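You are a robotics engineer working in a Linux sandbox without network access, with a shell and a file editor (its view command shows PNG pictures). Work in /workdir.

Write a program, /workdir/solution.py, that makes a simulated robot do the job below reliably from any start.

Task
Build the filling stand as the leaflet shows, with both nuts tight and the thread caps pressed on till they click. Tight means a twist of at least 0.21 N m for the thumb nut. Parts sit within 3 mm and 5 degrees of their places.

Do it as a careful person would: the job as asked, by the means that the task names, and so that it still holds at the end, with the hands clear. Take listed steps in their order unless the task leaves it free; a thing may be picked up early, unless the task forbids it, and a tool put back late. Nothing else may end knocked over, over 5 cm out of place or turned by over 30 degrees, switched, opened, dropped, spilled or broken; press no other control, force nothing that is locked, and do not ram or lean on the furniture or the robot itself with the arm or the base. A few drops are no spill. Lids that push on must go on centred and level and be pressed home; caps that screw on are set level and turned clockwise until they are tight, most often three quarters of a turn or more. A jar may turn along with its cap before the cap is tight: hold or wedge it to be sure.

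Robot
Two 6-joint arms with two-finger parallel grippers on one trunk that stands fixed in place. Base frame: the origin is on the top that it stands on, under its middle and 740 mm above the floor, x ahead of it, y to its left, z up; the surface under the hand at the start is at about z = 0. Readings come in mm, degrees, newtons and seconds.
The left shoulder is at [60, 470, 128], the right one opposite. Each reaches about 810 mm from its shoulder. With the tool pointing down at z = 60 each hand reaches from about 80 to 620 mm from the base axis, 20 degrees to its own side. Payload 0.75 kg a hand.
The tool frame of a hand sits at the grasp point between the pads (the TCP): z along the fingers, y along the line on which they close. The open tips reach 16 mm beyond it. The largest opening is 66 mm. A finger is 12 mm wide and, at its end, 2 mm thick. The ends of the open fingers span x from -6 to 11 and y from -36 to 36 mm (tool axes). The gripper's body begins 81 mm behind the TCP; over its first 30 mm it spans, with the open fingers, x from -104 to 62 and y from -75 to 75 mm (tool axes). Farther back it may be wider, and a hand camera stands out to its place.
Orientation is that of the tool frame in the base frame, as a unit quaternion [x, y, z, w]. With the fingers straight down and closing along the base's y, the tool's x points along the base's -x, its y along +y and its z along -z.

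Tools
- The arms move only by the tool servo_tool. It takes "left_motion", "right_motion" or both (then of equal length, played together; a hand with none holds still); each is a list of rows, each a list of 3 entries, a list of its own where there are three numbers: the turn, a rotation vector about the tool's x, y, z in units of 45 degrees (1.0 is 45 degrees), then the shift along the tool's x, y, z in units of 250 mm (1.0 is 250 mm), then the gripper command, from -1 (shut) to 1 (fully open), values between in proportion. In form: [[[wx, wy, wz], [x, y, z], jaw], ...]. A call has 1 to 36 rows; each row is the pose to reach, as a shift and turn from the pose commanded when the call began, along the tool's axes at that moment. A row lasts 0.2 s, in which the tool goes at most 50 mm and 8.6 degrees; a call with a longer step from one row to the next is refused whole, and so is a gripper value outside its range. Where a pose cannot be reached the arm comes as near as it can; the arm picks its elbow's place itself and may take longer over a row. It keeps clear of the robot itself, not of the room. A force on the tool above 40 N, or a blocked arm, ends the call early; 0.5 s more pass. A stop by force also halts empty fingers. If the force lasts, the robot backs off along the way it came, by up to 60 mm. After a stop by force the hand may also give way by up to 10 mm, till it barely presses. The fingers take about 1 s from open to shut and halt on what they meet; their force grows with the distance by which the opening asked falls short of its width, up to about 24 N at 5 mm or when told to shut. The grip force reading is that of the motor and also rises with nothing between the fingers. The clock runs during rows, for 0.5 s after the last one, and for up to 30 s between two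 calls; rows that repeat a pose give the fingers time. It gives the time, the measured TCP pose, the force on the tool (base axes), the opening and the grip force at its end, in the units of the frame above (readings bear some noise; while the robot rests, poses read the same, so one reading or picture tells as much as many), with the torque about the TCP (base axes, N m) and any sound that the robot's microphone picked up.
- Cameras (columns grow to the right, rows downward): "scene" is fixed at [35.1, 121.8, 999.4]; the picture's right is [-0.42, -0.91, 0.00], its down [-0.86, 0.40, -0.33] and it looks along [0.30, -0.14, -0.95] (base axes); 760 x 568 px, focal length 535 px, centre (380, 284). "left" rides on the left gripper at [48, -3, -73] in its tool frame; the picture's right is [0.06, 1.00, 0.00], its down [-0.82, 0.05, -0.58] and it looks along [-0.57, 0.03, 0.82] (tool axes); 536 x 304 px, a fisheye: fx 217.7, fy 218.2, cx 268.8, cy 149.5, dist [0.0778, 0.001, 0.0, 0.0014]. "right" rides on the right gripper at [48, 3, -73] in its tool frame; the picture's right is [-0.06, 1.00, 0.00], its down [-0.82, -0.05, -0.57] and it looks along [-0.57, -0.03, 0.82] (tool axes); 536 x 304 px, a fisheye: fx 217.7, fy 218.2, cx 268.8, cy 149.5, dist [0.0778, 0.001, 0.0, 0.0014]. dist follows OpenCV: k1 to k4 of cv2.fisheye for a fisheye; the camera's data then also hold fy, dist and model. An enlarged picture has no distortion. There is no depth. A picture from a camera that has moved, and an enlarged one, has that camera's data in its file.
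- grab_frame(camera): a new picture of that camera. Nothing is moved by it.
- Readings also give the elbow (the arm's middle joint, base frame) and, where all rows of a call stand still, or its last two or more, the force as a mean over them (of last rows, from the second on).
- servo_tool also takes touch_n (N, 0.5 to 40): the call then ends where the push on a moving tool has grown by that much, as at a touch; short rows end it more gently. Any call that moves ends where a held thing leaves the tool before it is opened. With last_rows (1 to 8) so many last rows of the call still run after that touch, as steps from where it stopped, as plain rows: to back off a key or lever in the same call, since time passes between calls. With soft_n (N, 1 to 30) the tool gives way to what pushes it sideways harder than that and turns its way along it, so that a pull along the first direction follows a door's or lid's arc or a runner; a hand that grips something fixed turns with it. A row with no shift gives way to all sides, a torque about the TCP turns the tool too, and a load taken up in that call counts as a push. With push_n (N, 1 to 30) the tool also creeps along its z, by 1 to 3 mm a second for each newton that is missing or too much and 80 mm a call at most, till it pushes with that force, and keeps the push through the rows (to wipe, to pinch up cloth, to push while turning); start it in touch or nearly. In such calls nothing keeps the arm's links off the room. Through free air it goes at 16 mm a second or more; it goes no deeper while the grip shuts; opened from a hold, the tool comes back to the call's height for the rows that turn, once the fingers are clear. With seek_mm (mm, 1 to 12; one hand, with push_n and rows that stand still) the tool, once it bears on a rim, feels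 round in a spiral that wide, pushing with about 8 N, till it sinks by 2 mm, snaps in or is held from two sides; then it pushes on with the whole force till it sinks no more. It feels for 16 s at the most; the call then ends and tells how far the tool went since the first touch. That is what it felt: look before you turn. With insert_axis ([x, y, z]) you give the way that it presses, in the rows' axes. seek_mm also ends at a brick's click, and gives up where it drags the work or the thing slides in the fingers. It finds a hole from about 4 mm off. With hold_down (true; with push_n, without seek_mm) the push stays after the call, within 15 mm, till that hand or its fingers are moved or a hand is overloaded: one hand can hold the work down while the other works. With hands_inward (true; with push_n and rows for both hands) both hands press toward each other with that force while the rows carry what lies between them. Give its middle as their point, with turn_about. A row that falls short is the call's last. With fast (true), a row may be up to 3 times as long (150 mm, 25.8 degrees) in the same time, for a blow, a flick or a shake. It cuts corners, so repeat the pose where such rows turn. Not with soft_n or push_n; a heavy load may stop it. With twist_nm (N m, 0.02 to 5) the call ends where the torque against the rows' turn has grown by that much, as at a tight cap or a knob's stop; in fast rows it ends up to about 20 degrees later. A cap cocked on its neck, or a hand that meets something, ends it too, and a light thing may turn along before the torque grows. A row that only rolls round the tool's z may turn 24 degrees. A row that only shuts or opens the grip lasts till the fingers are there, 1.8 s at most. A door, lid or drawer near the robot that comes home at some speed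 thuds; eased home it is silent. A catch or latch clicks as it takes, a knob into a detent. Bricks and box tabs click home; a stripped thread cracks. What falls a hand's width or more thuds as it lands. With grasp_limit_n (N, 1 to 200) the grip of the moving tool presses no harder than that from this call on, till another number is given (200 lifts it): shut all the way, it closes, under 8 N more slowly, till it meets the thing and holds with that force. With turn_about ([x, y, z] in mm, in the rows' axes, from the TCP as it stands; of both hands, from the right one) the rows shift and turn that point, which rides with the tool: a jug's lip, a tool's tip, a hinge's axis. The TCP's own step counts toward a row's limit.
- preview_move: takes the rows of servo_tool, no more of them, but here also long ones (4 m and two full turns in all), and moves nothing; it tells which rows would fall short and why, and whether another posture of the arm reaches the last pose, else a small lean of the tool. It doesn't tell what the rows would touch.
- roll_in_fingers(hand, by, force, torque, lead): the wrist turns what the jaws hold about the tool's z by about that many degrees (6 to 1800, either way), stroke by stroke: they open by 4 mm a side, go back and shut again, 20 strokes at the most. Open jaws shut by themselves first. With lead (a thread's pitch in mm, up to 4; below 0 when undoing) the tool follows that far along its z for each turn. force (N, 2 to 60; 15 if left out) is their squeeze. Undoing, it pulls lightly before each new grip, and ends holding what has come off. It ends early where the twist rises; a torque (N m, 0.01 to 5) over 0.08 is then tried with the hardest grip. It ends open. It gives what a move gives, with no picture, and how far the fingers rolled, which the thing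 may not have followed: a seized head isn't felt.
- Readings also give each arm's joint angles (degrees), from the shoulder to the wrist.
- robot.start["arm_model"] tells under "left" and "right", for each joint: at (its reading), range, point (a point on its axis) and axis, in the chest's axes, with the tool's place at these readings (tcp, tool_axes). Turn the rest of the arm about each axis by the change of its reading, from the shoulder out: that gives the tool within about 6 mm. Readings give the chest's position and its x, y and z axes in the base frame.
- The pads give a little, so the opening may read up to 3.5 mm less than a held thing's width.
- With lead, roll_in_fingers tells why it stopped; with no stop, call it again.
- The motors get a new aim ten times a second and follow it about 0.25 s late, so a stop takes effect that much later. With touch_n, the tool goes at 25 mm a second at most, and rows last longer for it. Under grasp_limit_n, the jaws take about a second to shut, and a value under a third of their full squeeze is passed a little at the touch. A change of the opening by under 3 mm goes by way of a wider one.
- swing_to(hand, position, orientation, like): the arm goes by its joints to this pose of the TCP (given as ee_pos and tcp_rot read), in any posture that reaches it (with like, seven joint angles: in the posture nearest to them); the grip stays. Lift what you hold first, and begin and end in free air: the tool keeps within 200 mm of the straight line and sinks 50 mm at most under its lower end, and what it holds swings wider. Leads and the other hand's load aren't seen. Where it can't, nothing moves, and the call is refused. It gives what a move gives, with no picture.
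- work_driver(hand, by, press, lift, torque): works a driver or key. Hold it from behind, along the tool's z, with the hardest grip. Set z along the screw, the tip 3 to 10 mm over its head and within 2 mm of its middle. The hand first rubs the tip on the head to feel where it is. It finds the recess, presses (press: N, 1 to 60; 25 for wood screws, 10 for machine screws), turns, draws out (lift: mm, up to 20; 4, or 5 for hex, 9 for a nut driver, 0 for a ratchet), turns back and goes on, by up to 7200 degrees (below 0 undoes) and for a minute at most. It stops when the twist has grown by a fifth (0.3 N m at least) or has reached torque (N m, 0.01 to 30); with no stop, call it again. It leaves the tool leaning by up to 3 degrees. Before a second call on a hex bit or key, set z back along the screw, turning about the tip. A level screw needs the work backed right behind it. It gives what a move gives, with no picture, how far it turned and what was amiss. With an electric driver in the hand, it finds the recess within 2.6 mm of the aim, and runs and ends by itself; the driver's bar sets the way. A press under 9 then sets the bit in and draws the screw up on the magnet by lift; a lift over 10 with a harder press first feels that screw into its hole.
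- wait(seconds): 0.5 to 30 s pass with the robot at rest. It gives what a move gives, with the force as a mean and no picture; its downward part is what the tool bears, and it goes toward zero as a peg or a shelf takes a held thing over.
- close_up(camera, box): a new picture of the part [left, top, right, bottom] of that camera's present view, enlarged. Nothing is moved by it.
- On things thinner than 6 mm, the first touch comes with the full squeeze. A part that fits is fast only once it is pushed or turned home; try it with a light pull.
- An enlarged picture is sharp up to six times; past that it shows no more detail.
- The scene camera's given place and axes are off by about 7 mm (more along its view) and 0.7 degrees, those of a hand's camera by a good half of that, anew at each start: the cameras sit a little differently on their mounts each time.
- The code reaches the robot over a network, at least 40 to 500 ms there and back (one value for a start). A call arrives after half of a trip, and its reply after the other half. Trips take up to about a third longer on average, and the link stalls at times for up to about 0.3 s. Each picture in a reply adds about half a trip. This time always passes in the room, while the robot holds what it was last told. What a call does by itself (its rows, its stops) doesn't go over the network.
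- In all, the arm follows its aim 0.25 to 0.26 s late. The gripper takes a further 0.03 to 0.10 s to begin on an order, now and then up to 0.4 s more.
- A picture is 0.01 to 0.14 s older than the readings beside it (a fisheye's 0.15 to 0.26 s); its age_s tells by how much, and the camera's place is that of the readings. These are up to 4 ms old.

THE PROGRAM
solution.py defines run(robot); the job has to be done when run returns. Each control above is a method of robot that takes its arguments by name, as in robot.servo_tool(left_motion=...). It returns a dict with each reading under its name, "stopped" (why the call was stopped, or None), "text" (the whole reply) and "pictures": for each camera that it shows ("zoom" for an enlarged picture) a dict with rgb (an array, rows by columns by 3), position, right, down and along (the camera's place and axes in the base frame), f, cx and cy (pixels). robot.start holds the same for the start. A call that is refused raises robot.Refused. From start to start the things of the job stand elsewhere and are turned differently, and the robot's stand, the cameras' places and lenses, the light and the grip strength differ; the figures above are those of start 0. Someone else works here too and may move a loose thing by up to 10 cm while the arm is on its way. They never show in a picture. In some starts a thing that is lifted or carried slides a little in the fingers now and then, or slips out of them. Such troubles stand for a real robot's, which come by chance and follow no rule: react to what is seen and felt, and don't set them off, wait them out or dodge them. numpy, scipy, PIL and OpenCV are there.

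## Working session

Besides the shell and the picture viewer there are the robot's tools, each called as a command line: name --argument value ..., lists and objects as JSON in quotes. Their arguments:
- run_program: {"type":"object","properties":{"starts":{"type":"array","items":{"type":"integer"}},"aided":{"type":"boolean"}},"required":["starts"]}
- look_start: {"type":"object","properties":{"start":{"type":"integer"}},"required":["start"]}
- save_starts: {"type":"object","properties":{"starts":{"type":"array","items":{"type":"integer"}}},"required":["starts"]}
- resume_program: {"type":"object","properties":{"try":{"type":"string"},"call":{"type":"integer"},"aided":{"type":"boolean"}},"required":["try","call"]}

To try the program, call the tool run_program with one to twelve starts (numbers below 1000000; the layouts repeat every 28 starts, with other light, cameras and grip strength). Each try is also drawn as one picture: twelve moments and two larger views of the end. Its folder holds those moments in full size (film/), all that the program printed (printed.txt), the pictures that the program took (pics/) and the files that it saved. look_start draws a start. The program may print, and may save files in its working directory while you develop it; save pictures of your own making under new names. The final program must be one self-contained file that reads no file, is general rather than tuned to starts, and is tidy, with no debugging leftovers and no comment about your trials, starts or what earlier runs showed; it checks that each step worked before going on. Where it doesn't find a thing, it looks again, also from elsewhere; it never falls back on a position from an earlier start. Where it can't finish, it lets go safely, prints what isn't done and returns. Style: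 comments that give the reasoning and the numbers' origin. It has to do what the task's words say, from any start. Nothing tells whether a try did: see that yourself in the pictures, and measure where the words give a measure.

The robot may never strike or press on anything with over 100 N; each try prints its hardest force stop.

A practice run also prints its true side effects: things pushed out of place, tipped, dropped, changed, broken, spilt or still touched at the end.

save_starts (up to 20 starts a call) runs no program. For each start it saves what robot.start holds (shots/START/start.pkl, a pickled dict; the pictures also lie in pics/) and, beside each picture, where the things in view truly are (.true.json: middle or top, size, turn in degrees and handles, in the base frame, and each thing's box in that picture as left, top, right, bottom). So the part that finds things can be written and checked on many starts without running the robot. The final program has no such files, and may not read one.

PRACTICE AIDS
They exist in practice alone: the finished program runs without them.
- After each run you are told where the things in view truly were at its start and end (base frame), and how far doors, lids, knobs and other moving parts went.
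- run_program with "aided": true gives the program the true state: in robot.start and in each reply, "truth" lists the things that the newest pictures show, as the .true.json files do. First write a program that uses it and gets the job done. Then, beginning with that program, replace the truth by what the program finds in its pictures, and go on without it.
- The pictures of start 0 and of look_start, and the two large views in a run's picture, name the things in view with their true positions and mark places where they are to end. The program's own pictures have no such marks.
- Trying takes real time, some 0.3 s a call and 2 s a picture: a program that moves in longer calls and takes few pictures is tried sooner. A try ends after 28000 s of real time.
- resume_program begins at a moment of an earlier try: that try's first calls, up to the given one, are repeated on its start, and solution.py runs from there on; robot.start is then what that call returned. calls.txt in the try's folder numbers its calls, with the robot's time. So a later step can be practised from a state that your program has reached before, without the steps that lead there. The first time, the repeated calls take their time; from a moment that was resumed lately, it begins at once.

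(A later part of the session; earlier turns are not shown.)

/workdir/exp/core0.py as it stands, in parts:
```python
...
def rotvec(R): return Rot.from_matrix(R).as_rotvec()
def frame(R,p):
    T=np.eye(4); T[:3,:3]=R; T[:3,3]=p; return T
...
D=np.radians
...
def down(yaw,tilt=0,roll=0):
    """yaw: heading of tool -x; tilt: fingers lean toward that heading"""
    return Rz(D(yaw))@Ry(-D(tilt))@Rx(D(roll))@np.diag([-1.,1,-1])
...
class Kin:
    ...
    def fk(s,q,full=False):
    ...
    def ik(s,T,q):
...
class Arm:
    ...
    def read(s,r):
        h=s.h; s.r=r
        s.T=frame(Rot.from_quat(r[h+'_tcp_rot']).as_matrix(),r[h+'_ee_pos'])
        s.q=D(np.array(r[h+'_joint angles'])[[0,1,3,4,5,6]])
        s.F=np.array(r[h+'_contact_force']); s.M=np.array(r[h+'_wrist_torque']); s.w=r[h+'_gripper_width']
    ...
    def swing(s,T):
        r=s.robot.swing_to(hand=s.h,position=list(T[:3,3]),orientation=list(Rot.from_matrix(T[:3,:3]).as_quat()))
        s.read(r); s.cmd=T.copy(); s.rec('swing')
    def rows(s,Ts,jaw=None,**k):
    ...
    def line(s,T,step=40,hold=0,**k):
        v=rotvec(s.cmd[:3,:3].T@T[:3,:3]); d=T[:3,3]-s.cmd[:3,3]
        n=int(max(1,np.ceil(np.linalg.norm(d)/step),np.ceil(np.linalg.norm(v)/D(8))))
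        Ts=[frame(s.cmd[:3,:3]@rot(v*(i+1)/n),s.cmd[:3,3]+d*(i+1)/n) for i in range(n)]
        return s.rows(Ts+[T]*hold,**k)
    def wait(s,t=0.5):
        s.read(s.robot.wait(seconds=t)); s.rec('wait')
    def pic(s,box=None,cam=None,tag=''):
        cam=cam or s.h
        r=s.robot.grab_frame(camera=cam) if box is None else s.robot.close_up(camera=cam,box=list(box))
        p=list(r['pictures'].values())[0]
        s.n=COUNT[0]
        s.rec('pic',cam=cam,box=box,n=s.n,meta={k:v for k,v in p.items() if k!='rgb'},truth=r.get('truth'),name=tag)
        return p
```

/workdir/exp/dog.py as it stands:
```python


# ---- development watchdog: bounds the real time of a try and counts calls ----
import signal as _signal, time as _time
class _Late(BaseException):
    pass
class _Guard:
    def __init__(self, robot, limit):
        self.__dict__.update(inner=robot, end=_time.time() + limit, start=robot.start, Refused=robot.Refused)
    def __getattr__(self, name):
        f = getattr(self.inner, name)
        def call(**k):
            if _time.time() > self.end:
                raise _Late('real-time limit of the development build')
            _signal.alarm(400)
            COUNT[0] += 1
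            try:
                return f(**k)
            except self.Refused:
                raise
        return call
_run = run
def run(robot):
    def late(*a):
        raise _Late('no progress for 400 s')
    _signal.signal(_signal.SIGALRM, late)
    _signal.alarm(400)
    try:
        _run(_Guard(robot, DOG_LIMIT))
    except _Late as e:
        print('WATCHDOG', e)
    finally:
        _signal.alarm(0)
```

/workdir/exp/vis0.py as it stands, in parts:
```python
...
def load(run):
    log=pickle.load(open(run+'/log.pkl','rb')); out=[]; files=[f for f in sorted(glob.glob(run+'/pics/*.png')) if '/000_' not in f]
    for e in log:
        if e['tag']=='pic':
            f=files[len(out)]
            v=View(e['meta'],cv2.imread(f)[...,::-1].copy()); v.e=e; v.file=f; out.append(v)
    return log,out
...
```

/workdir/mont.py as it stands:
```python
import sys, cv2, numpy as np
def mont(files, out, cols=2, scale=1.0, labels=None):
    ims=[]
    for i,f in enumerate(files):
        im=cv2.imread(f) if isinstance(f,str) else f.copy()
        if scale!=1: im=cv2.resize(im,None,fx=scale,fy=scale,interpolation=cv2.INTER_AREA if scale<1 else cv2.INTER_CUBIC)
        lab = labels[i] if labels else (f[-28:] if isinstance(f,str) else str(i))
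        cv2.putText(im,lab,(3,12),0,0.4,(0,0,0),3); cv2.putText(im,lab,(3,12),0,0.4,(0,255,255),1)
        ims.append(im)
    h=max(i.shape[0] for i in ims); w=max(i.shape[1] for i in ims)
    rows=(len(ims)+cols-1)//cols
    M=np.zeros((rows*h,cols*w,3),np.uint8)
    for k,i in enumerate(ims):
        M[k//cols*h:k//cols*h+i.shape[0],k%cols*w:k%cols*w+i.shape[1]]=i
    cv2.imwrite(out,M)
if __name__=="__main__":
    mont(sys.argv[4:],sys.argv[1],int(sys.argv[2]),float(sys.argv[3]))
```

```bash
cd /workdir; cat > tmp/em.py <<'EOF'
exec(open('/workdir/exp/vis0.py').read())
np.set_printoptions(suppress=True,linewidth=200)
def skew(v): return np.array([[0,-v[2],v[1]],[v[2],0,-v[0]],[-v[1],v[0],0]])
def feats(k,d,terms):
    T,J,P=k.fk(d['q'],True); R=T[:3,:3]; F={}
    F['off']=(J,[.03]*6)
    F['cam']=(np.block([[R,np.zeros((3,3))],[np.zeros((3,3)),R]]),[3]*3+[.01]*3)
    # gravity torques: masses at elbow, wrist, tool
    tau=np.zeros(6)
    for j in range(6):
        for m,p,first in[(1.0,P[2],1),(1.0,P[4],2),(0.8,(P[4]+T[:3,3])/2,5)]:
            if j<=first: tau[j]+=np.cross(p-P[j],[0,0,-m*9.8e-3])@J[3:,j]
    F['grav']=((J*tau)[:,1:5],[.01,.01,.02,.05])
    lag=k.ik(d['cmd'],d['q'])[0]-k.ik(d['T'],d['q'])[0]
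    F['lash']=(J*np.tanh(lag/.003),[.005]*6)
    F['gsign']=((J*np.tanh(tau/.05))[:,3:5],[.005]*2)
    F['base']=(np.block([[np.eye(3),-skew(T[:3,3]-P[0])],[np.zeros((3,3)),np.eye(3)]]),[5]*3+[.02]*3)
    F['gain']=(J*(d['q']-k.q0),[.02]*6)
    F['sin']=(np.hstack([J*np.sin(d['q']),J*np.cos(d['q'])]),[.02]*12)
    F['rotb']=(np.vstack([np.zeros((3,3)),np.eye(3)]),[.05]*3)
    F['posb']=(np.vstack([np.eye(3),np.zeros((3,3))]),[10]*3)
    A=np.hstack([F[t][0] for t in terms]); s=np.concatenate([F[t][1] for t in terms])
    return A,s,lag
sets=[['off','cam'],['off','cam','grav'],['off','cam','base'],['off','cam','base','grav'],['off','cam','base','grav','lash'],['off','cam','base','grav','gain'],['off','cam','base','grav','sin'],['off','cam','base','grav','lash','gain','gsign']]
for terms in sets:
  o=[]
  for st in[0,1,3,9]:
    S=pickle.load(open(f'shots/{st}/start.pkl','rb')); Dd=pickle.load(open(f'tmp/ba{st}.pkl','rb'))
    for h in['right','left']:
        k=Kin(S['arm_model'][h],np.array(S['chest position'])); ds=[d for d in Dd if d['h']==h and d['n']>85]
        for d in ds:
            if 'A' not in d: d['A'],s,d['lag']=feats(k,d,terms)
        A=np.array([d['A'] for d in ds]); y=np.array([np.r_[d['Tt'][:3,3]-d['T'][:3,3],rotvec(d['Tt'][:3,:3]@d['T'][:3,:3].T)] for d in ds])
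        W=1/np.array([1,1,1,.003,.003,.003]); w=np.ones(len(ds))
        def sol(w):
            B=(A*W[None,:,None]*w[:,None,None]).reshape(-1,A.shape[2]); return np.linalg.solve(B.T@B+np.diag(1/s**2),B.T@(y*W*w[:,None]).ravel())
        for it in range(5):
            x=sol(w); r=y-A@x; w=1/np.sqrt(1+((r*W)**2).mean(1)/2)
        loo=np.array([y[i]-A[i]@sol(w*(np.arange(len(ds))!=i)) for i in range(len(ds))])
        o.append('%.1f/%.2f'%(np.median(np.linalg.norm(loo[:,:3],axis=1)),np.degrees(np.median(np.linalg.norm(loo[:,3:],axis=1)))))
        if terms==sets[4]: print('    ',st,h,'off',np.degrees(x[:6]).round(1),'cam',x[6:9].round(1),np.degrees(x[9:12]).round(1),'base',x[12:15].round(1),np.degrees(x[15:18]).round(1),'g',np.degrees(x[18:22]).round(2),'lash',np.degrees(x[22:]).round(2))
  print(terms,o)
print('fk err',np.array([k.fk(d['q'])[:3,3]-d['T'][:3,3] for d in ds]).round(1).tolist())
print('lag',np.degrees([d['lag'] for d in ds]).round(2))
EOF
export OMP_NUM_THREADS=1 OPENBLAS_NUM_THREADS=1; time python3 tmp/em.py; env | grep -i thread
```

```text
['off', 'cam'] ['4.1/0.76', '1.3/0.14', '1.2/0.18', '1.6/0.22', '1.3/0.20', '1.0/0.16', '0.9/0.11', '2.0/0.22']
['off', 'cam', 'grav'] ['3.9/0.79', '1.2/0.15', '1.3/0.16', '1.6/0.27', '1.4/0.22', '1.3/0.15', '0.9/0.11', '1.9/0.23']
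['off', 'cam', 'base'] ['4.0/0.69', '0.7/0.16', '1.2/0.18', '1.1/0.22', '0.8/0.14', '0.8/0.16', '0.8/0.11', '1.2/0.14']
['off', 'cam', 'base', 'grav'] ['3.9/0.71', '0.8/0.14', '1.2/0.16', '0.9/0.25', '0.9/0.17', '1.4/0.19', '0.8/0.12', '1.4/0.14']
     0 right off [ 0.1  1.5  0.1 -1.   2.4  2. ] cam [ 1.5 -2.4 -5.9] [0.6 0.1 0.2] base [3.7 2.3 6.7] [ 0.1 -0.4  0. ] g [-0.05 -0.18  0.48  0.94] lash [-0.01 -0.04 -0.07 -0.03  0.03 -0.03]
     0 left off [-0.4  0.9 -0.4  2.   0.4 -1.9] cam [-2.5  0.6  3.8] [-0.1 -0.3  0.2] base [ 0.5  2.2 -2.2] [-0.4 -0.4  0.2] g [-0.03  0.01 -0.07  0.32] lash [ 0.07 -0.03 -0.08  0.05  0.    0.01]
     1 right off [ 0.5  0.   0.5 -1.9  0.7  0.3] cam [ 0.9 -3.9  3.2] [ 0.2 -0.5  0. ] base [ 1.9 -0.1  0.9] [-0.1  0.   0.2] g [ 0.01 -0.1   0.28  0.48] lash [-0.03 -0.01  0.01 -0.   -0.04  0.  ]
     1 left off [ 0.4  0.1 -0.6 -2.1  0.6  2.2] cam [ 1.7 -2.7 -6.5] [ 0.1  0.3 -0.2] base [-2.5 -1.  -0.1] [ 0.5 -0.2 -0.2] g [-0.01 -0.06  0.07  0.19] lash [-0.02 -0.02  0.01  0.03 -0.08 -0.08]
     3 right off [-0.7  0.2  0.   3.   0.5 -0.9] cam [ 1.7 -1.1  1.7] [ 0.4 -0.2 -0.1] base [ 0.5 -1.7 -2.1] [ 0.6 -0.1 -0.3] g [ 0.02 -0.06  0.09  0.45] lash [-0.01  0.02 -0.01 -0.02 -0.01 -0.05]
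     3 left off [ 0.3  0.8 -0.  -1.3  0.9 -2.5] cam [-2.3 -0.6 -3.3] [-0.3  0.1  0.3] base [-0.3 -0.2  0.7] [-0.2  0.7 -0.1] g [-0.1  -0.1  -0.12  0.18] lash [ 0.08 -0.16 -0.1   0.12 -0.12  0.05]
     9 right off [ 0.2  0.3  0.8 -1.   0.7  0.8] cam [ 3.1  1.7 -2.6] [0.4 0.3 0.1] base [1.5 1.3 1.2] [ 0.1 -0.2  0.1] g [ 0.02 -0.2   0.14  0.26] lash [-0.   -0.02  0.03  0.   -0.06 -0.02]
     9 left off [-0.5  0.4 -0.6  2.7  1.   2.9] cam [ 2.3 -2.1 -4.8] [-0.   0.  -0.3] base [-1.6  3.9  0.5] [-0.3  0.3  0.2] g [ 0.02 -0.1   0.04  0.51] lash [-0.01  0.12  0.07 -0.02  0.08 -0.05]
['off', 'cam', 'base', 'grav', 'lash'] ['3.8/0.75', '1.0/0.17', '1.2/0.19', '0.8/0.24', '1.0/0.16', '2.1/0.29', '0.8/0.12', '1.3/0.11']
['off', 'cam', 'base', 'grav', 'gain'] ['4.1/0.70', '0.8/0.14', '1.2/0.15', '1.0/0.25', '0.8/0.16', '1.6/0.25', '0.8/0.12', '1.5/0.17']
['off', 'cam', 'base', 'grav', 'sin'] ['3.9/0.73', '0.8/0.15', '1.2/0.15', '1.2/0.24', '0.9/0.15', '1.6/0.22', '0.9/0.13', '1.5/0.15']
['off', 'cam', 'base', 'grav', 'lash', 'gain', 'gsign'] ['4.2/0.76', '1.1/0.18', '1.2/0.18', '1.2/0.25', '1.0/0.17', '2.3/0.26', '0.8/0.13', '1.5/0.13']
fk err [[-0.0, -0.1, -0.3], [0.2, -0.4, -0.1], [0.1, 0.1, -0.3], [-0.5, -0.3, -0.5], [0.1, 0.1, -0.2], [-0.1, -0.2, -0.1], [-0.1, -0.4, 0.3]]
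lag [[ 0.13 -0.53 -0.38  0.12  0.02 -0.15]
 [-0.05 -0.5  -0.47  0.15 -0.   -0.18]
 [ 0.29 -1.91  0.   -0.39 -0.18  0.56]
 [ 0.2  -0.27 -0.66  0.04 -0.6  -0.21]
 [-0.12 -1.32 -0.03 -0.03  0.13  0.12]
 [ 0.22  0.21 -0.16  0.01 -0.21  0.2 ]
 [-0.17 -0.3  -1.03  0.09  0.29 -0.31]]
OPENBLAS_NUM_THREADS=1
OMP_NUM_THREADS=1
real	0m5.488s
user	0m5.235s
sys	0m0.165s
```

```bash
cd /workdir
cat > tmp/lag.py <<'EOF'
exec(open('/workdir/exp/vis0.py').read())
np.set_printoptions(suppress=True,linewidth=200)
for st in[0,1,3,9]:
  S=pickle.load(open(f'shots/{st}/start.pkl','rb')); log=pickle.load(open(f'runs/005_start{st}/log.pkl','rb'))
  for h in ['right','left']:
    k=Kin(S['arm_model'][h],np.array(S['chest position'])); X=[]
    for d in log:
        if d['h']!=h or d['tag'] not in('rows','swing'): continue
        T,J,P=k.fk(d['q'],True); lag=k.ik(d['cmd'],d['q'])[0]-k.ik(d['T'],d['q'])[0]
        tau=np.zeros(6)
        for j in range(6):
            for m,p,first in[(1.0,P[2],1),(1.0,P[4],2),(0.8,(P[4]+T[:3,3])/2,5)]:
                if j<=first: tau[j]+=np.cross(p-P[j],[0,0,-m*9.8e-3])@J[3:,j]
        X.append([np.degrees(lag),tau,J.T@np.r_[d['F']/1000,d['M']]])
    X=np.array(X); o=[]
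    for j in range(6):
        A=np.c_[X[:,2,j],X[:,1,j]]; c=np.linalg.solve(A.T@A+np.diag([0,.02]),A.T@X[:,0,j]); o.append('j%d: %.2f %.2f r%.2f t%.2f'%(j,*c,(X[:,0,j]-A@c).std(),np.percentile(np.abs(X[:,2,j]),80)))
    print(st,h,' | '.join(o))
    if st==0 and h=='right': print(np.c_[X[:,0],X[:,2],X[:,1,1:5]].round(2))
EOF
python3 tmp/lag.py
```

```text
0 right j0: -0.09 0.00 r0.22 t0.38 | j1: 0.41 -0.11 r0.52 t1.58 | j2: -0.12 -0.07 r0.26 t5.29 | j3: -0.03 -0.94 r0.14 t0.37 | j4: 0.04 -0.79 r0.19 t2.83 | j5: -2.57 -0.00 r0.24 t0.05
[[-0.13 -1.04  0.13  0.02  0.11  0.    0.03 -0.19 -3.5  -0.02 -2.03  0.09  2.82  4.96 -0.   -0.01]
 [ 0.13 -0.   -1.15 -0.06  0.18  0.01 -0.17  1.29  4.92  0.02  2.83 -0.    7.02  5.21 -0.   -0.01]
 [-0.02 -0.14 -0.86 -0.13  0.29 -0.05  0.1   0.82  4.06 -0.04  2.47  0.05  7.05  5.21 -0.   -0.01]
 [-0.   -0.24 -0.69 -0.05  0.14 -0.17  0.25  0.2   1.58  0.21  1.4   0.01  7.06  5.21 -0.   -0.01]
 [ 0.07 -0.39 -0.48  0.05  0.03  0.56 -0.1   0.08 -0.22 -0.01  0.13 -0.05  7.07  5.21 -0.   -0.01]
 [ 0.1  -1.75  0.18 -0.27 -0.29 -0.32  0.47 -0.56 -4.62 -0.4  -2.65 -0.    6.24  5.39  0.22  0.12]
 [ 0.17  0.02 -1.03 -0.04  0.37  0.17  0.48  1.05  4.69 -0.37  2.4   0.07  7.89  5.05 -0.14 -0.15]
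 [ 0.13 -0.04 -1.08 -0.23 -0.09  0.01 -1.16  2.31  5.99 -0.    4.38 -0.05  9.13  5.19  0.11  0.06]
 [-0.32 -1.75 -0.3   0.32 -0.15 -0.45  0.03 -0.8  -5.29 -0.09 -3.39  0.02  7.74  5.58  0.01  0.3 ]
 [ 0.24 -0.16 -1.07 -0.17 -0.33  0.15 -0.08  2.04  5.81 -0.1   3.81 -0.06  8.52  5.71  0.01  0.43]
 [-0.07 -0.68 -1.2  -0.25  0.49 -0.21  0.57  2.09  4.24  0.42  1.86  0.05  7.52  5.36  0.    0.12]
 [ 0.21  0.03 -1.24  0.15  0.65  0.47 -0.28  1.67  5.33 -0.25  2.73 -0.01  7.44  5.21  0.   -0.01]
 [-0.02 -0.26 -0.74  0.2   0.2  -0.14 -0.07  0.44  2.05 -0.04  1.43  0.02  7.48  5.2   0.   -0.01]
 [ 0.06 -1.13  0.29  0.01  0.11  0.17  0.3  -0.13 -3.23  0.18 -2.22  0.04  3.32  5.21 -0.   -0.01]
 [-0.07 -0.95  0.19  0.3  -0.33 -0.2   0.25 -0.38 -3.66  0.37 -1.6   0.03  1.72  5.42 -0.06  0.25]
 [ 0.01 -0.21 -0.4  -0.15  0.04  0.26  0.33  1.17  4.51  0.33  1.72 -0.05  4.94  5.23 -0.   -0.01]
 [ 0.08 -0.39 -0.65  0.06 -0.   -0.04  0.12  1.58  5.49 -0.02  3.04  0.04  8.    5.24  0.   -0.01]
 [ 0.07 -0.47 -0.39  0.01  0.04 -0.25  0.3  -0.85 -0.97  0.27  0.09  0.02  8.03  5.24  0.   -0.01]
 [-0.47 -1.29  0.59  0.02  0.09  0.05  0.38 -0.13 -3.83  0.4  -2.41 -0.02  2.59  5.1  -0.   -0.01]
 [-0.03 -0.08 -0.91  0.04  0.26  0.32 -0.24  1.57  5.17 -0.12  2.61 -0.01  7.03  5.21  0.   -0.01]
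 [-0.73 -0.64 -0.97  0.1   0.21 -0.46 -0.1   1.21  2.45 -0.06 -0.11  0.05  2.76  4.97  0.   -0.02]]
0 left j0: -0.31 0.00 r0.28 t0.38 | j1: 0.24 -0.08 r0.55 t1.69 | j2: -0.09 -0.09 r0.20 t4.94 | j3: 0.13 -0.20 r0.11 t0.15 | j4: 0.06 -0.60 r0.26 t3.06 | j5: -3.55 0.00 r0.27 t0.06
1 right j0: -0.12 0.00 r0.20 t0.48 | j1: 0.37 -0.11 r0.54 t1.68 | j2: -0.10 -0.08 r0.32 t5.06 | j3: -0.02 -0.79 r0.11 t0.24 | j4: 0.01 -0.87 r0.24 t2.86 | j5: -5.40 0.00 r0.26 t0.04
1 left j0: -0.46 0.00 r0.17 t0.22 | j1: 0.05 -0.06 r0.68 t1.79 | j2: -0.07 -0.12 r0.35 t5.66 | j3: 0.43 -0.25 r0.07 t0.16 | j4: 0.03 -0.90 r0.28 t3.51 | j5: -1.75 -0.00 r0.22 t0.04
3 right j0: -0.26 0.00 r0.31 t0.52 | j1: 0.33 -0.12 r0.62 t1.49 | j2: -0.06 -0.06 r0.42 t5.38 | j3: 0.19 -1.43 r0.15 t0.21 | j4: -0.03 -1.43 r0.22 t3.01 | j5: -4.50 -0.00 r0.32 t0.05
3 left j0: -0.64 0.00 r0.23 t0.38 | j1: -0.00 -0.05 r0.62 t1.54 | j2: -0.05 -0.09 r0.43 t5.05 | j3: 0.58 -0.05 r0.09 t0.24 | j4: -0.03 -2.01 r0.30 t3.13 | j5: -1.86 0.00 r0.26 t0.05
9 right j0: -0.40 0.00 r0.27 t0.49 | j1: 0.57 -0.12 r0.57 t1.31 | j2: -0.11 -0.07 r0.32 t4.70 | j3: -0.02 -1.52 r0.14 t0.27 | j4: 0.04 -0.66 r0.22 t2.77 | j5: -2.83 -0.00 r0.28 t0.05
9 left j0: -0.44 0.00 r0.14 t0.35 | j1: 0.21 -0.08 r0.61 t1.77 | j2: -0.10 -0.06 r0.21 t5.11 | j3: -0.05 -0.71 r0.14 t0.17 | j4: 0.02 -1.14 r0.16 t3.13 | j5: -1.85 -0.00 r0.26 t0.04
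```

```bash
cd /workdir; cat > exp/e2.py <<'EOF'
def run(robot):
    log=[]
    R=Arm(robot,'right',log); L=Arm(robot,'left',log)
    sc=robot.start['pictures']['scene']
    def box(c,half):
        d=np.array(c)-sc['position']; z=d@sc['along']
        u=sc['cx']+sc['f']*(d@sc['right'])/z; v=sc['cy']+sc['f']*(d@sc['down'])/z; s=max(47,half*sc['f']/z)
        return [max(0,int(u-s*1.33)),max(0,int(v-s)),min(760,int(u+s*1.33)),min(568,int(v+s))]
    try:
        if sc['position'][1]>600:
            R.swing(frame(down(-10),[250,-520,330]))
            seen=set()
            for t in robot.start['truth']:
                if t['name'] in('filling funnel','uncapped bottle','strainer','funnel lid','spacer') and (t['name'] not in seen or t['name']=='filling funnel'):
                    seen.add(t['name']); R.pic(box(t['centre'],70),cam='scene',tag=t['name'])
            for c in [(318,13,190),(318,-10,30),(200,-100,0),(200,-300,0)]: R.pic(box(c,60),cam='scene')
            for j in [1,.5,0,-.5,-1]:
                R.rows([R.cmd]*6,jaw=j); R.pic(); print(j,R.w,R.r['right_finger_force'])
            R.pic([0,0,536,304]); R.pic([118,0,418,300]); R.pic([218,50,318,150])
            return
        for T in [frame(down(30),[300,-220,280]),frame(down(50,20),[310,-50,270])]:
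            R.line(T)
            for i in range(4): R.wait(.5)
            q=R.k.ik(R.cmd,R.q)[0]; sg=np.array([1,-1,1,1,1,1])
            for s in [1]*6+[-1]*10+[1]*8:
                q=q+sg*s*D(.25); R.rows([R.k.fk(q)]); log[-1]['tag']='stair'
            for i in range(3): R.wait(1)
            for rep in range(2):
                A=D(np.array([.5,.9,.9,.5,.6,.7]))*sg
                R.rows([R.k.fk(q+A*(-1)**(i+rep)*(1-i/6)) for i in range(6) for _ in range(2)]+[R.k.fk(q)]); log[-1]['tag']='dither'; R.wait(1)
    finally:
        pickle.dump(log,open('log.pkl','wb'))
EOF
(cat exp/core0.py exp/e2.py; echo "DOG_LIMIT=420"; cat exp/dog.py) > solution.py
```

```text
(no output)
```

run_program --starts '[18,2,10]' --aided true

```text
start 18: the program ran to its end; ended at 24 s after 25 calls; force stops 0; side effects: none; picture: runs/006_start18/film.png
truly, at the start (base frame, mm): stand base middle [318.0, -115.0, 111.0], turned -90.0 degrees; drip tray middle [417.0, -157.0, 11.0], turned -91.0 degrees; uncapped bottle middle [259.0, -444.0, 77.0], turned 87.0 degrees; filling funnel middle [198.0, -167.0, 39.0], turned 23.0 degrees; funnel rail middle [502.0, -150.0, 18.0], turned -92.0 degrees; uncapped bottle middle [222.0, -285.0, 77.0], turned 49.0 degrees; filling funnel middle [171.0, 199.0, 39.0], turned -122.0 degrees; strainer middle [523.0, -403.0, 9.0], turned -81.0 degrees; strainer middle [328.0, -424.0, 9.0], turned -12.0 degrees; uncapped bottle middle [411.0, -430.0, 77.0], turned 24.0 degrees; filling funnel middle [529.0, 247.0, 39.0], turned 141.0 degrees; funnel lid middle [281.0, 205.0, 13.0], turned -26.0 degrees; funnel lid middle [384.0, 225.0, 13.0], turned -125.0 degrees; spacer middle [443.0, -14.0, 25.0], turned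 164.0 degrees; strainer middle [92.0, -316.0, 9.0], turned -110.0 degrees; spacer middle [160.0, -307.0, 25.0], turned -15.0 degrees
truly, at the end (base frame, mm): stand base middle [318.0, -115.0, 111.0], turned -90.0 degrees; drip tray middle [417.0, -157.0, 11.0], turned -91.0 degrees; uncapped bottle middle [259.0, -444.0, 77.0], turned 87.0 degrees; filling funnel middle [198.0, -167.0, 39.0], turned 23.0 degrees; funnel rail middle [502.0, -150.0, 18.0], turned -92.0 degrees; uncapped bottle middle [222.0, -285.0, 77.0], turned 49.0 degrees; filling funnel middle [171.0, 199.0, 39.0], turned -122.0 degrees; strainer middle [523.0, -403.0, 9.0], turned -81.0 degrees; strainer middle [328.0, -424.0, 9.0], turned -12.0 degrees; uncapped bottle middle [411.0, -430.0, 77.0], turned 24.0 degrees; filling funnel middle [529.0, 247.0, 39.0], turned 141.0 degrees; funnel lid middle [281.0, 205.0, 13.0], turned -26.0 degrees; funnel lid middle [384.0, 225.0, 13.0], turned -125.0 degrees; spacer middle [443.0, -14.0, 25.0], turned 164.0 degrees; strainer middle [92.0, -316.0, 9.0], turned -110.0 degrees; spacer middle [160.0, -307.0, 25.0], turned -15.0 degrees
1 65.9 0.1
0.5 49.9 0.0
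0 32.8 0.1
-0.5 17.1 0.1
-1 0.0 21.3

start 2: the program ran to its end; ended at 82 s after 72 calls; force stops 0; side effects: none; picture: runs/006_start2/film.png
truly, at the start (base frame, mm): stand base middle [325.0, -102.0, 111.0], turned -88.0 degrees; drip tray middle [428.0, -115.0, 11.0], turned -90.0 degrees; uncapped bottle middle [62.0, -130.0, 77.0], turned -69.0 degrees; filling funnel middle [485.0, 151.0, 39.0], turned -103.0 degrees; funnel rail middle [499.0, -107.0, 18.0], turned -91.0 degrees; uncapped bottle middle [123.0, -266.0, 77.0], turned 26.0 degrees; filling funnel middle [216.0, -73.0, 39.0], turned 95.0 degrees; strainer middle [322.0, -423.0, 9.0], turned 54.0 degrees; strainer middle [260.0, -331.0, 9.0], turned -141.0 degrees; uncapped bottle middle [418.0, -364.0, 77.0], turned -74.0 degrees; filling funnel middle [208.0, 15.0, 39.0], turned 85.0 degrees; funnel lid middle [374.0, 204.0, 13.0], turned 91.0 degrees; funnel lid middle [102.0, 102.0, 13.0], turned -129.0 degrees; spacer middle [198.0, -273.0, 25.0], turned 60.0 degrees; strainer middle [408.0, -463.0, 9.0], turned -52.0 degrees; spacer middle [202.0, -205.0, 25.0], turned -60.0 degrees
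truly, at the end (base frame, mm): stand base middle [325.0, -102.0, 111.0], turned -88.0 degrees; drip tray middle [428.0, -115.0, 11.0], turned -90.0 degrees; uncapped bottle middle [62.0, -130.0, 77.0], turned -69.0 degrees; filling funnel middle [485.0, 151.0, 39.0], turned -103.0 degrees; funnel rail middle [499.0, -107.0, 18.0], turned -91.0 degrees; uncapped bottle middle [123.0, -266.0, 77.0], turned 26.0 degrees; filling funnel middle [216.0, -73.0, 39.0], turned 95.0 degrees; strainer middle [322.0, -423.0, 9.0], turned 54.0 degrees; strainer middle [260.0, -331.0, 9.0], turned -141.0 degrees; uncapped bottle middle [418.0, -364.0, 77.0], turned -74.0 degrees; filling funnel middle [208.0, 15.0, 39.0], turned 85.0 degrees; funnel lid middle [374.0, 204.0, 13.0], turned 91.0 degrees; funnel lid middle [102.0, 102.0, 13.0], turned -129.0 degrees; spacer middle [198.0, -273.0, 25.0], turned 60.0 degrees; strainer middle [408.0, -463.0, 9.0], turned -52.0 degrees; spacer middle [202.0, -205.0, 25.0], turned -60.0 degrees

start 10: the program ran to its end; ended at 79 s after 72 calls; force stops 0; side effects: none; picture: runs/006_start10/film.png
truly, at the start (base frame, mm): stand base middle [312.0, -119.0, 111.0], turned -92.0 degrees; drip tray middle [428.0, -115.0, 11.0], turned -90.0 degrees; uncapped bottle middle [554.0, -403.0, 77.0], turned 109.0 degrees; filling funnel middle [654.0, 170.0, 39.0], turned -4.0 degrees; funnel rail middle [500.0, -104.0, 18.0], turned -91.0 degrees; uncapped bottle middle [89.0, -151.0, 77.0], turned 50.0 degrees; filling funnel middle [505.0, 168.0, 39.0], turned -31.0 degrees; strainer middle [319.0, -425.0, 9.0], turned -58.0 degrees; strainer middle [137.0, -340.0, 9.0], turned 107.0 degrees; uncapped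 bottle middle [249.0, -341.0, 77.0], turned -49.0 degrees; filling funnel middle [260.0, 97.0, 41.0], turned -90.0 degrees; funnel lid middle [414.0, 209.0, 13.0], turned -104.0 degrees; funnel lid middle [65.0, 148.0, 13.0], turned -124.0 degrees; spacer middle [314.0, -319.0, 25.0], turned -9.0 degrees; strainer middle [494.0, -296.0, 9.0], turned 100.0 degrees; spacer middle [436.0, -417.0, 25.0], turned -14.0 degrees
truly, at the end (base frame, mm): stand base middle [312.0, -119.0, 111.0], turned -92.0 degrees; drip tray middle [428.0, -115.0, 11.0], turned -90.0 degrees; uncapped bottle middle [554.0, -403.0, 77.0], turned 109.0 degrees; filling funnel middle [654.0, 170.0, 39.0], turned -4.0 degrees; funnel rail middle [500.0, -104.0, 18.0], turned -91.0 degrees; uncapped bottle middle [89.0, -151.0, 77.0], turned 50.0 degrees; filling funnel middle [505.0, 168.0, 39.0], turned -31.0 degrees; strainer middle [319.0, -425.0, 9.0], turned -58.0 degrees; strainer middle [137.0, -340.0, 9.0], turned 107.0 degrees; uncapped bottle middle [249.0, -341.0, 77.0], turned -49.0 degrees; filling funnel middle [260.0, 97.0, 41.0], turned -90.0 degrees; funnel lid middle [414.0, 209.0, 13.0], turned -104.0 degrees; funnel lid middle [65.0, 148.0, 13.0], turned -124.0 degrees; spacer middle [314.0, -319.0, 25.0], turned -9.0 degrees; strainer middle [494.0, -296.0, 9.0], turned 100.0 degrees; spacer middle [436.0, -417.0, 25.0], turned -14.0 degrees
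```

```bash
cd /workdir; cat > tmp/lag2.py <<'EOF'
exec(open('/workdir/exp/vis0.py').read())
np.set_printoptions(suppress=True,linewidth=200,formatter={'float':lambda x:'%5.2f'%x})
for st in [2]:
    S=pickle.load(open(f'shots/{st}/start.pkl','rb')); log=pickle.load(open(f'runs/006_start{st}/log.pkl','rb')); k=Kin(S['arm_model']['right'],np.array(S['chest position']))
    q0=None
    for d in log[:38]:
        q=k.ik(d['T'],d['q'])[0]; lag=k.ik(d['cmd'],d['q'])[0]-q
        if q0 is None: q0=q
        print(d['tag'][:4],d['t'],np.degrees(lag),np.degrees(q-q0),d['F'].round().astype(int))
EOF
python3 tmp/lag2.py; python3 mont.py tmp/a.png 3 0.7 $(ls runs/006_start18/pics/*zoom.png | head -11)
```

```text
rows 1.4 [ 0.02 -0.94 -0.66  0.21  0.40 -0.52] [ 0.00  0.00  0.00  0.00  0.00  0.00] [ 1  2 -6]
wait 2.5 [-0.36 -0.95 -0.36  0.30  0.05 -0.66] [ 0.38  0.01 -0.30 -0.09  0.35  0.14] [ 3  0 -6]
wait 3.7 [-0.34 -0.85 -0.37  0.26  0.12 -0.64] [ 0.36 -0.08 -0.29 -0.06  0.27  0.13] [ 3  2 -6]
wait 4.8 [-0.38 -0.85 -0.30  0.27  0.05 -0.54] [ 0.39 -0.09 -0.36 -0.06  0.35  0.02] [ 1  2 -5]
wait 5.9 [-0.41 -0.80 -0.31  0.33  0.10 -0.56] [ 0.43 -0.14 -0.35 -0.12  0.30  0.05] [ 3  2 -5]
stai 6.9 [-0.34 -0.88 -0.01  0.54  0.30 -0.28] [ 0.61 -0.31 -0.39 -0.08  0.35  0.01] [10  9  4]
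stai 7.7 [-0.30 -1.06  0.19  0.82  0.37 -0.23] [ 0.82 -0.38 -0.34 -0.11  0.53  0.21] [11 10  5]
stai 8.5 [-0.21 -1.20  0.43  0.56  0.14 -0.22] [ 0.97 -0.49 -0.34  0.40  1.00  0.45] [11 10  6]
stai 9.4 [-0.12 -1.37  0.67  0.40 -0.10 -0.21] [ 1.14 -0.57 -0.33  0.81  1.50  0.69] [ 9 10  3]
stai 10.2 [-0.14 -1.11  0.27  0.57  0.20 -0.34] [ 1.40 -1.08  0.33  0.88  1.44  1.08] [12 10  7]
stai 11.0 [ 0.00 -1.16  0.24  0.37  0.28 -0.17] [ 1.52 -1.28  0.60  1.34  1.62  1.15] [9 8 3]
stai 11.9 [-0.26 -0.88 -0.03  0.19  0.11 -0.31] [ 1.53 -1.31  0.62  1.27  1.54  1.04] [ 7 10  5]
stai 12.7 [-0.26 -0.61 -0.20 -0.05 -0.24 -0.43] [ 1.28 -1.33  0.54  1.26  1.64  0.91] [-3  0 -5]
stai 13.5 [-0.48 -0.28 -0.40  0.27 -0.17 -0.54] [ 1.25 -1.41  0.49  0.69  1.32  0.78] [-4 -2 -6]
stai 14.4 [-0.31 -0.08 -0.55 -0.00 -0.32 -0.26] [ 0.82 -1.36  0.39  0.71  1.22  0.24] [-4 -2 -5]
stai 15.2 [-0.33  0.14 -0.58  0.08 -0.02 -0.23] [ 0.60 -1.33  0.17  0.38  0.67 -0.04] [-3 -1 -3]
stai 16.0 [-0.39  0.50 -0.38 -0.00 -0.13 -0.26] [ 0.40 -1.44 -0.28  0.21  0.53 -0.26] [-9 -7 -7]
stai 16.9 [-0.41  0.67 -0.29  0.19 -0.35 -0.21] [ 0.18 -1.36 -0.62 -0.23  0.50 -0.56] [-10  -8  -6]
stai 17.7 [-0.50  0.85 -0.53  0.24 -0.06 -0.36] [ 0.01 -1.29 -0.63 -0.53 -0.04 -0.66] [-7 -7 -4]
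stai 18.5 [-0.49  0.65 -0.28  0.05 -0.26 -0.34] [-0.24 -0.84 -1.13 -0.59 -0.09 -0.92] [-10  -8  -7]
stai 19.4 [-0.53  0.94 -0.54  0.14  0.06 -0.22] [-0.45 -0.88 -1.12 -0.94 -0.66 -1.30] [-5 -4  0]
stai 20.2 [-0.24  0.62 -0.30  0.23  0.36  0.05] [-0.50 -0.81 -1.11 -0.78 -0.71 -1.32] [ 0 -1  0]
stai 21.0 [-0.16  0.28 -0.01  0.53  0.49  0.02] [-0.32 -0.72 -1.15 -0.82 -0.59 -1.04] [4 2 4]
stai 21.9 [ 0.02 -0.00  0.23  0.19  0.46  0.10] [-0.25 -0.69 -1.14 -0.23 -0.31 -0.87] [4 3 3]
stai 22.7 [-0.01 -0.27  0.10  0.44  0.44 -0.03] [ 0.02 -0.67 -0.76 -0.23 -0.04 -0.49] [6 4 4]
stai 23.6 [-0.18 -0.49  0.30  0.65  0.20 -0.21] [ 0.45 -0.70 -0.71 -0.19  0.45 -0.06] [5 4 2]
stai 24.4 [-0.08 -0.72  0.08  0.43  0.38 -0.19] [ 0.60 -0.72 -0.24  0.28  0.52  0.17] [10  8  6]
stai 25.3 [-0.04 -0.92  0.25  0.47  0.12 -0.18] [ 0.81 -0.77 -0.15  0.49  1.03  0.41] [6 5 1]
stai 26.1 [-0.06 -1.19  0.35  0.26  0.26 -0.16] [ 1.07 -0.75 -0.01  0.94  1.14  0.65] [11 11  4]
wait 27.7 [-0.09 -1.08  0.22  0.26  0.28 -0.19] [ 1.10 -0.86  0.12  0.94  1.12  0.67] [10 10  5]
wait 29.4 [-0.10 -1.04  0.20  0.26  0.27 -0.20] [ 1.11 -0.90  0.15  0.95  1.13  0.69] [ 8 10  3]
wait 31.0 [-0.10 -0.98  0.13  0.26  0.28 -0.20] [ 1.12 -0.96  0.21  0.94  1.12  0.69] [7 8 3]
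dith 34.2 [-0.10 -0.24 -0.07  0.25  0.15 -0.32] [ 1.12 -1.70  0.41  0.96  1.25  0.80] [ 0 -1 -3]
wait 35.9 [-0.10 -0.25 -0.02  0.25  0.11 -0.32] [ 1.12 -1.69  0.36  0.96  1.29  0.81] [ 1  0 -3]
dith 39.1 [-0.22 -0.23 -0.47  0.42  0.17 -0.52] [ 1.23 -1.71  0.81  0.79  1.23  1.00] [ 1  1 -2]
wait 40.7 [-0.17 -0.21 -0.44  0.32  0.17 -0.49] [ 1.19 -1.73  0.78  0.89  1.23  0.97] [ 1  1 -2]
rows 42.4 [ 0.55  1.78 -1.47  0.51 -1.24 -1.25] [14.02 12.03 -14.10 -4.01 -17.85 -4.71] [ -8 -22  -8]
wait 43.5 [ 0.37  1.61 -1.34  0.60 -0.85 -0.93] [14.21 12.19 -14.23 -4.10 -18.24 -5.02] [ -5 -11  -6]
```

View /workdir/tmp/a.png

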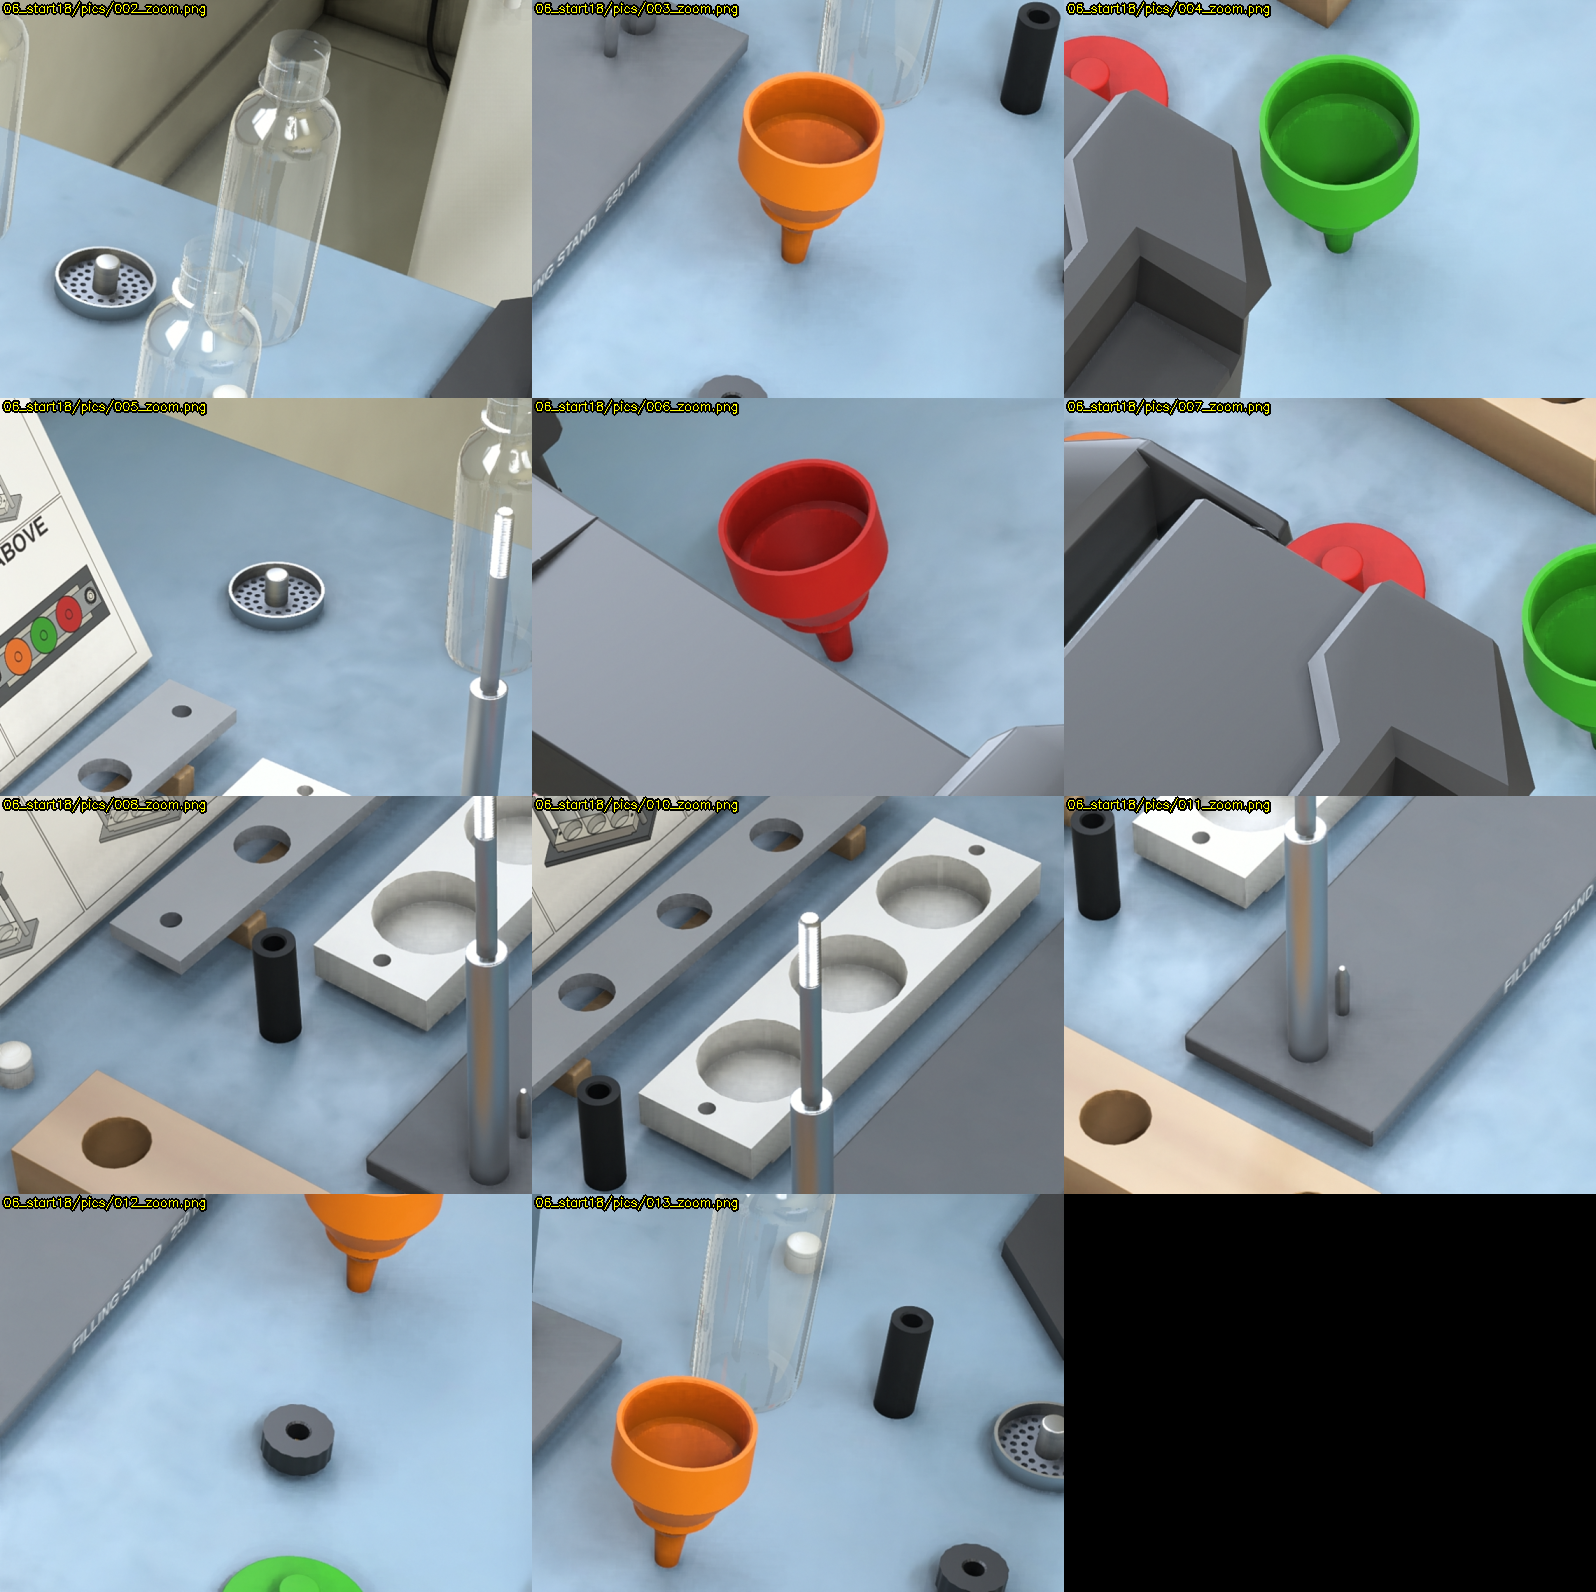

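```bash
cd /workdir
cat > exp/e3.py <<'EOF'
def run(robot):
    log=[]; res=[]
    R=Arm(robot,'right',log)
    mode={2:0,10:1,7:2,16:3}[[s for s,x in {2:-41.9,10:-148.8,7:-17.6,16:108.2}.items() if abs(robot.start['pictures']['scene']['position'][0]-x)<.2][0]]
    rng=np.random.default_rng(0); k=R.k
    try:
      for T0 in [frame(down(30),[300,-250,270]),frame(down(50,22),[310,-30,275])]:
        R.swing(T0); off=np.zeros(6)
        for n in range(5):
            T=T0.copy(); T[:3,3]+=rng.uniform(-4,4,3); qd=k.ik(T,R.q)[0]; J=k.fk(qd,True)[1]
            up=np.linalg.solve(J,[0,0,1,0,0,0]); sg=np.sign(up); sg[[0,3,5]]=1
            errs=[]
            for it in range(5):
                if mode==0:
                    B=D(np.array([1.5,3,2.2,1.5,1.5,1.5]))*sg
                    Q=[qd+off+B*f for f in(1,1,.67,.33,0)]
                elif mode==1:
                    A=D(np.array([.6,1.5,1.,.6,.6,.6]))*sg
                    Q=[qd+off+A*(-1)**i*(1-i/12) for i in range(12)]+[qd+off]
                elif mode==2:
                    B=D(np.array([1.,2.6,1.6,1.,1.,1.]))*sg
                    Q=[qd+off+B*f for f in(1,1,0)]
                else:
                    e=qd-k.ik(R.T,R.q)[0]
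                    if it==0: Q=[qd+off]*2
                    else:
                        A=(D(np.array([.3,1.1,.55,.3,.3,.3]))*np.sign(e)+1.5*e)*(np.abs(e)>D(.06))
                        Q=[qd+off+A,qd+off]
                R.rows([k.fk(q) for q in Q])
                e=qd-k.ik(R.T,R.q)[0]; p1=R.T[:3,3]-T[:3,3]
                if mode<3: off+=e*(1 if it==0 else .7)
                errs.append(np.r_[p1,np.degrees(e)])
            R.wait(.5); errs.append(np.r_[R.T[:3,3]-T[:3,3],np.degrees(qd-k.ik(R.T,R.q)[0])])
            res.append(errs)
    finally:
        pickle.dump((mode,res,log),open('log.pkl','wb'))
EOF
(cat exp/core0.py exp/e3.py; echo "DOG_LIMIT=420"; cat exp/dog.py) > solution.py
```

```text
(no output)
```

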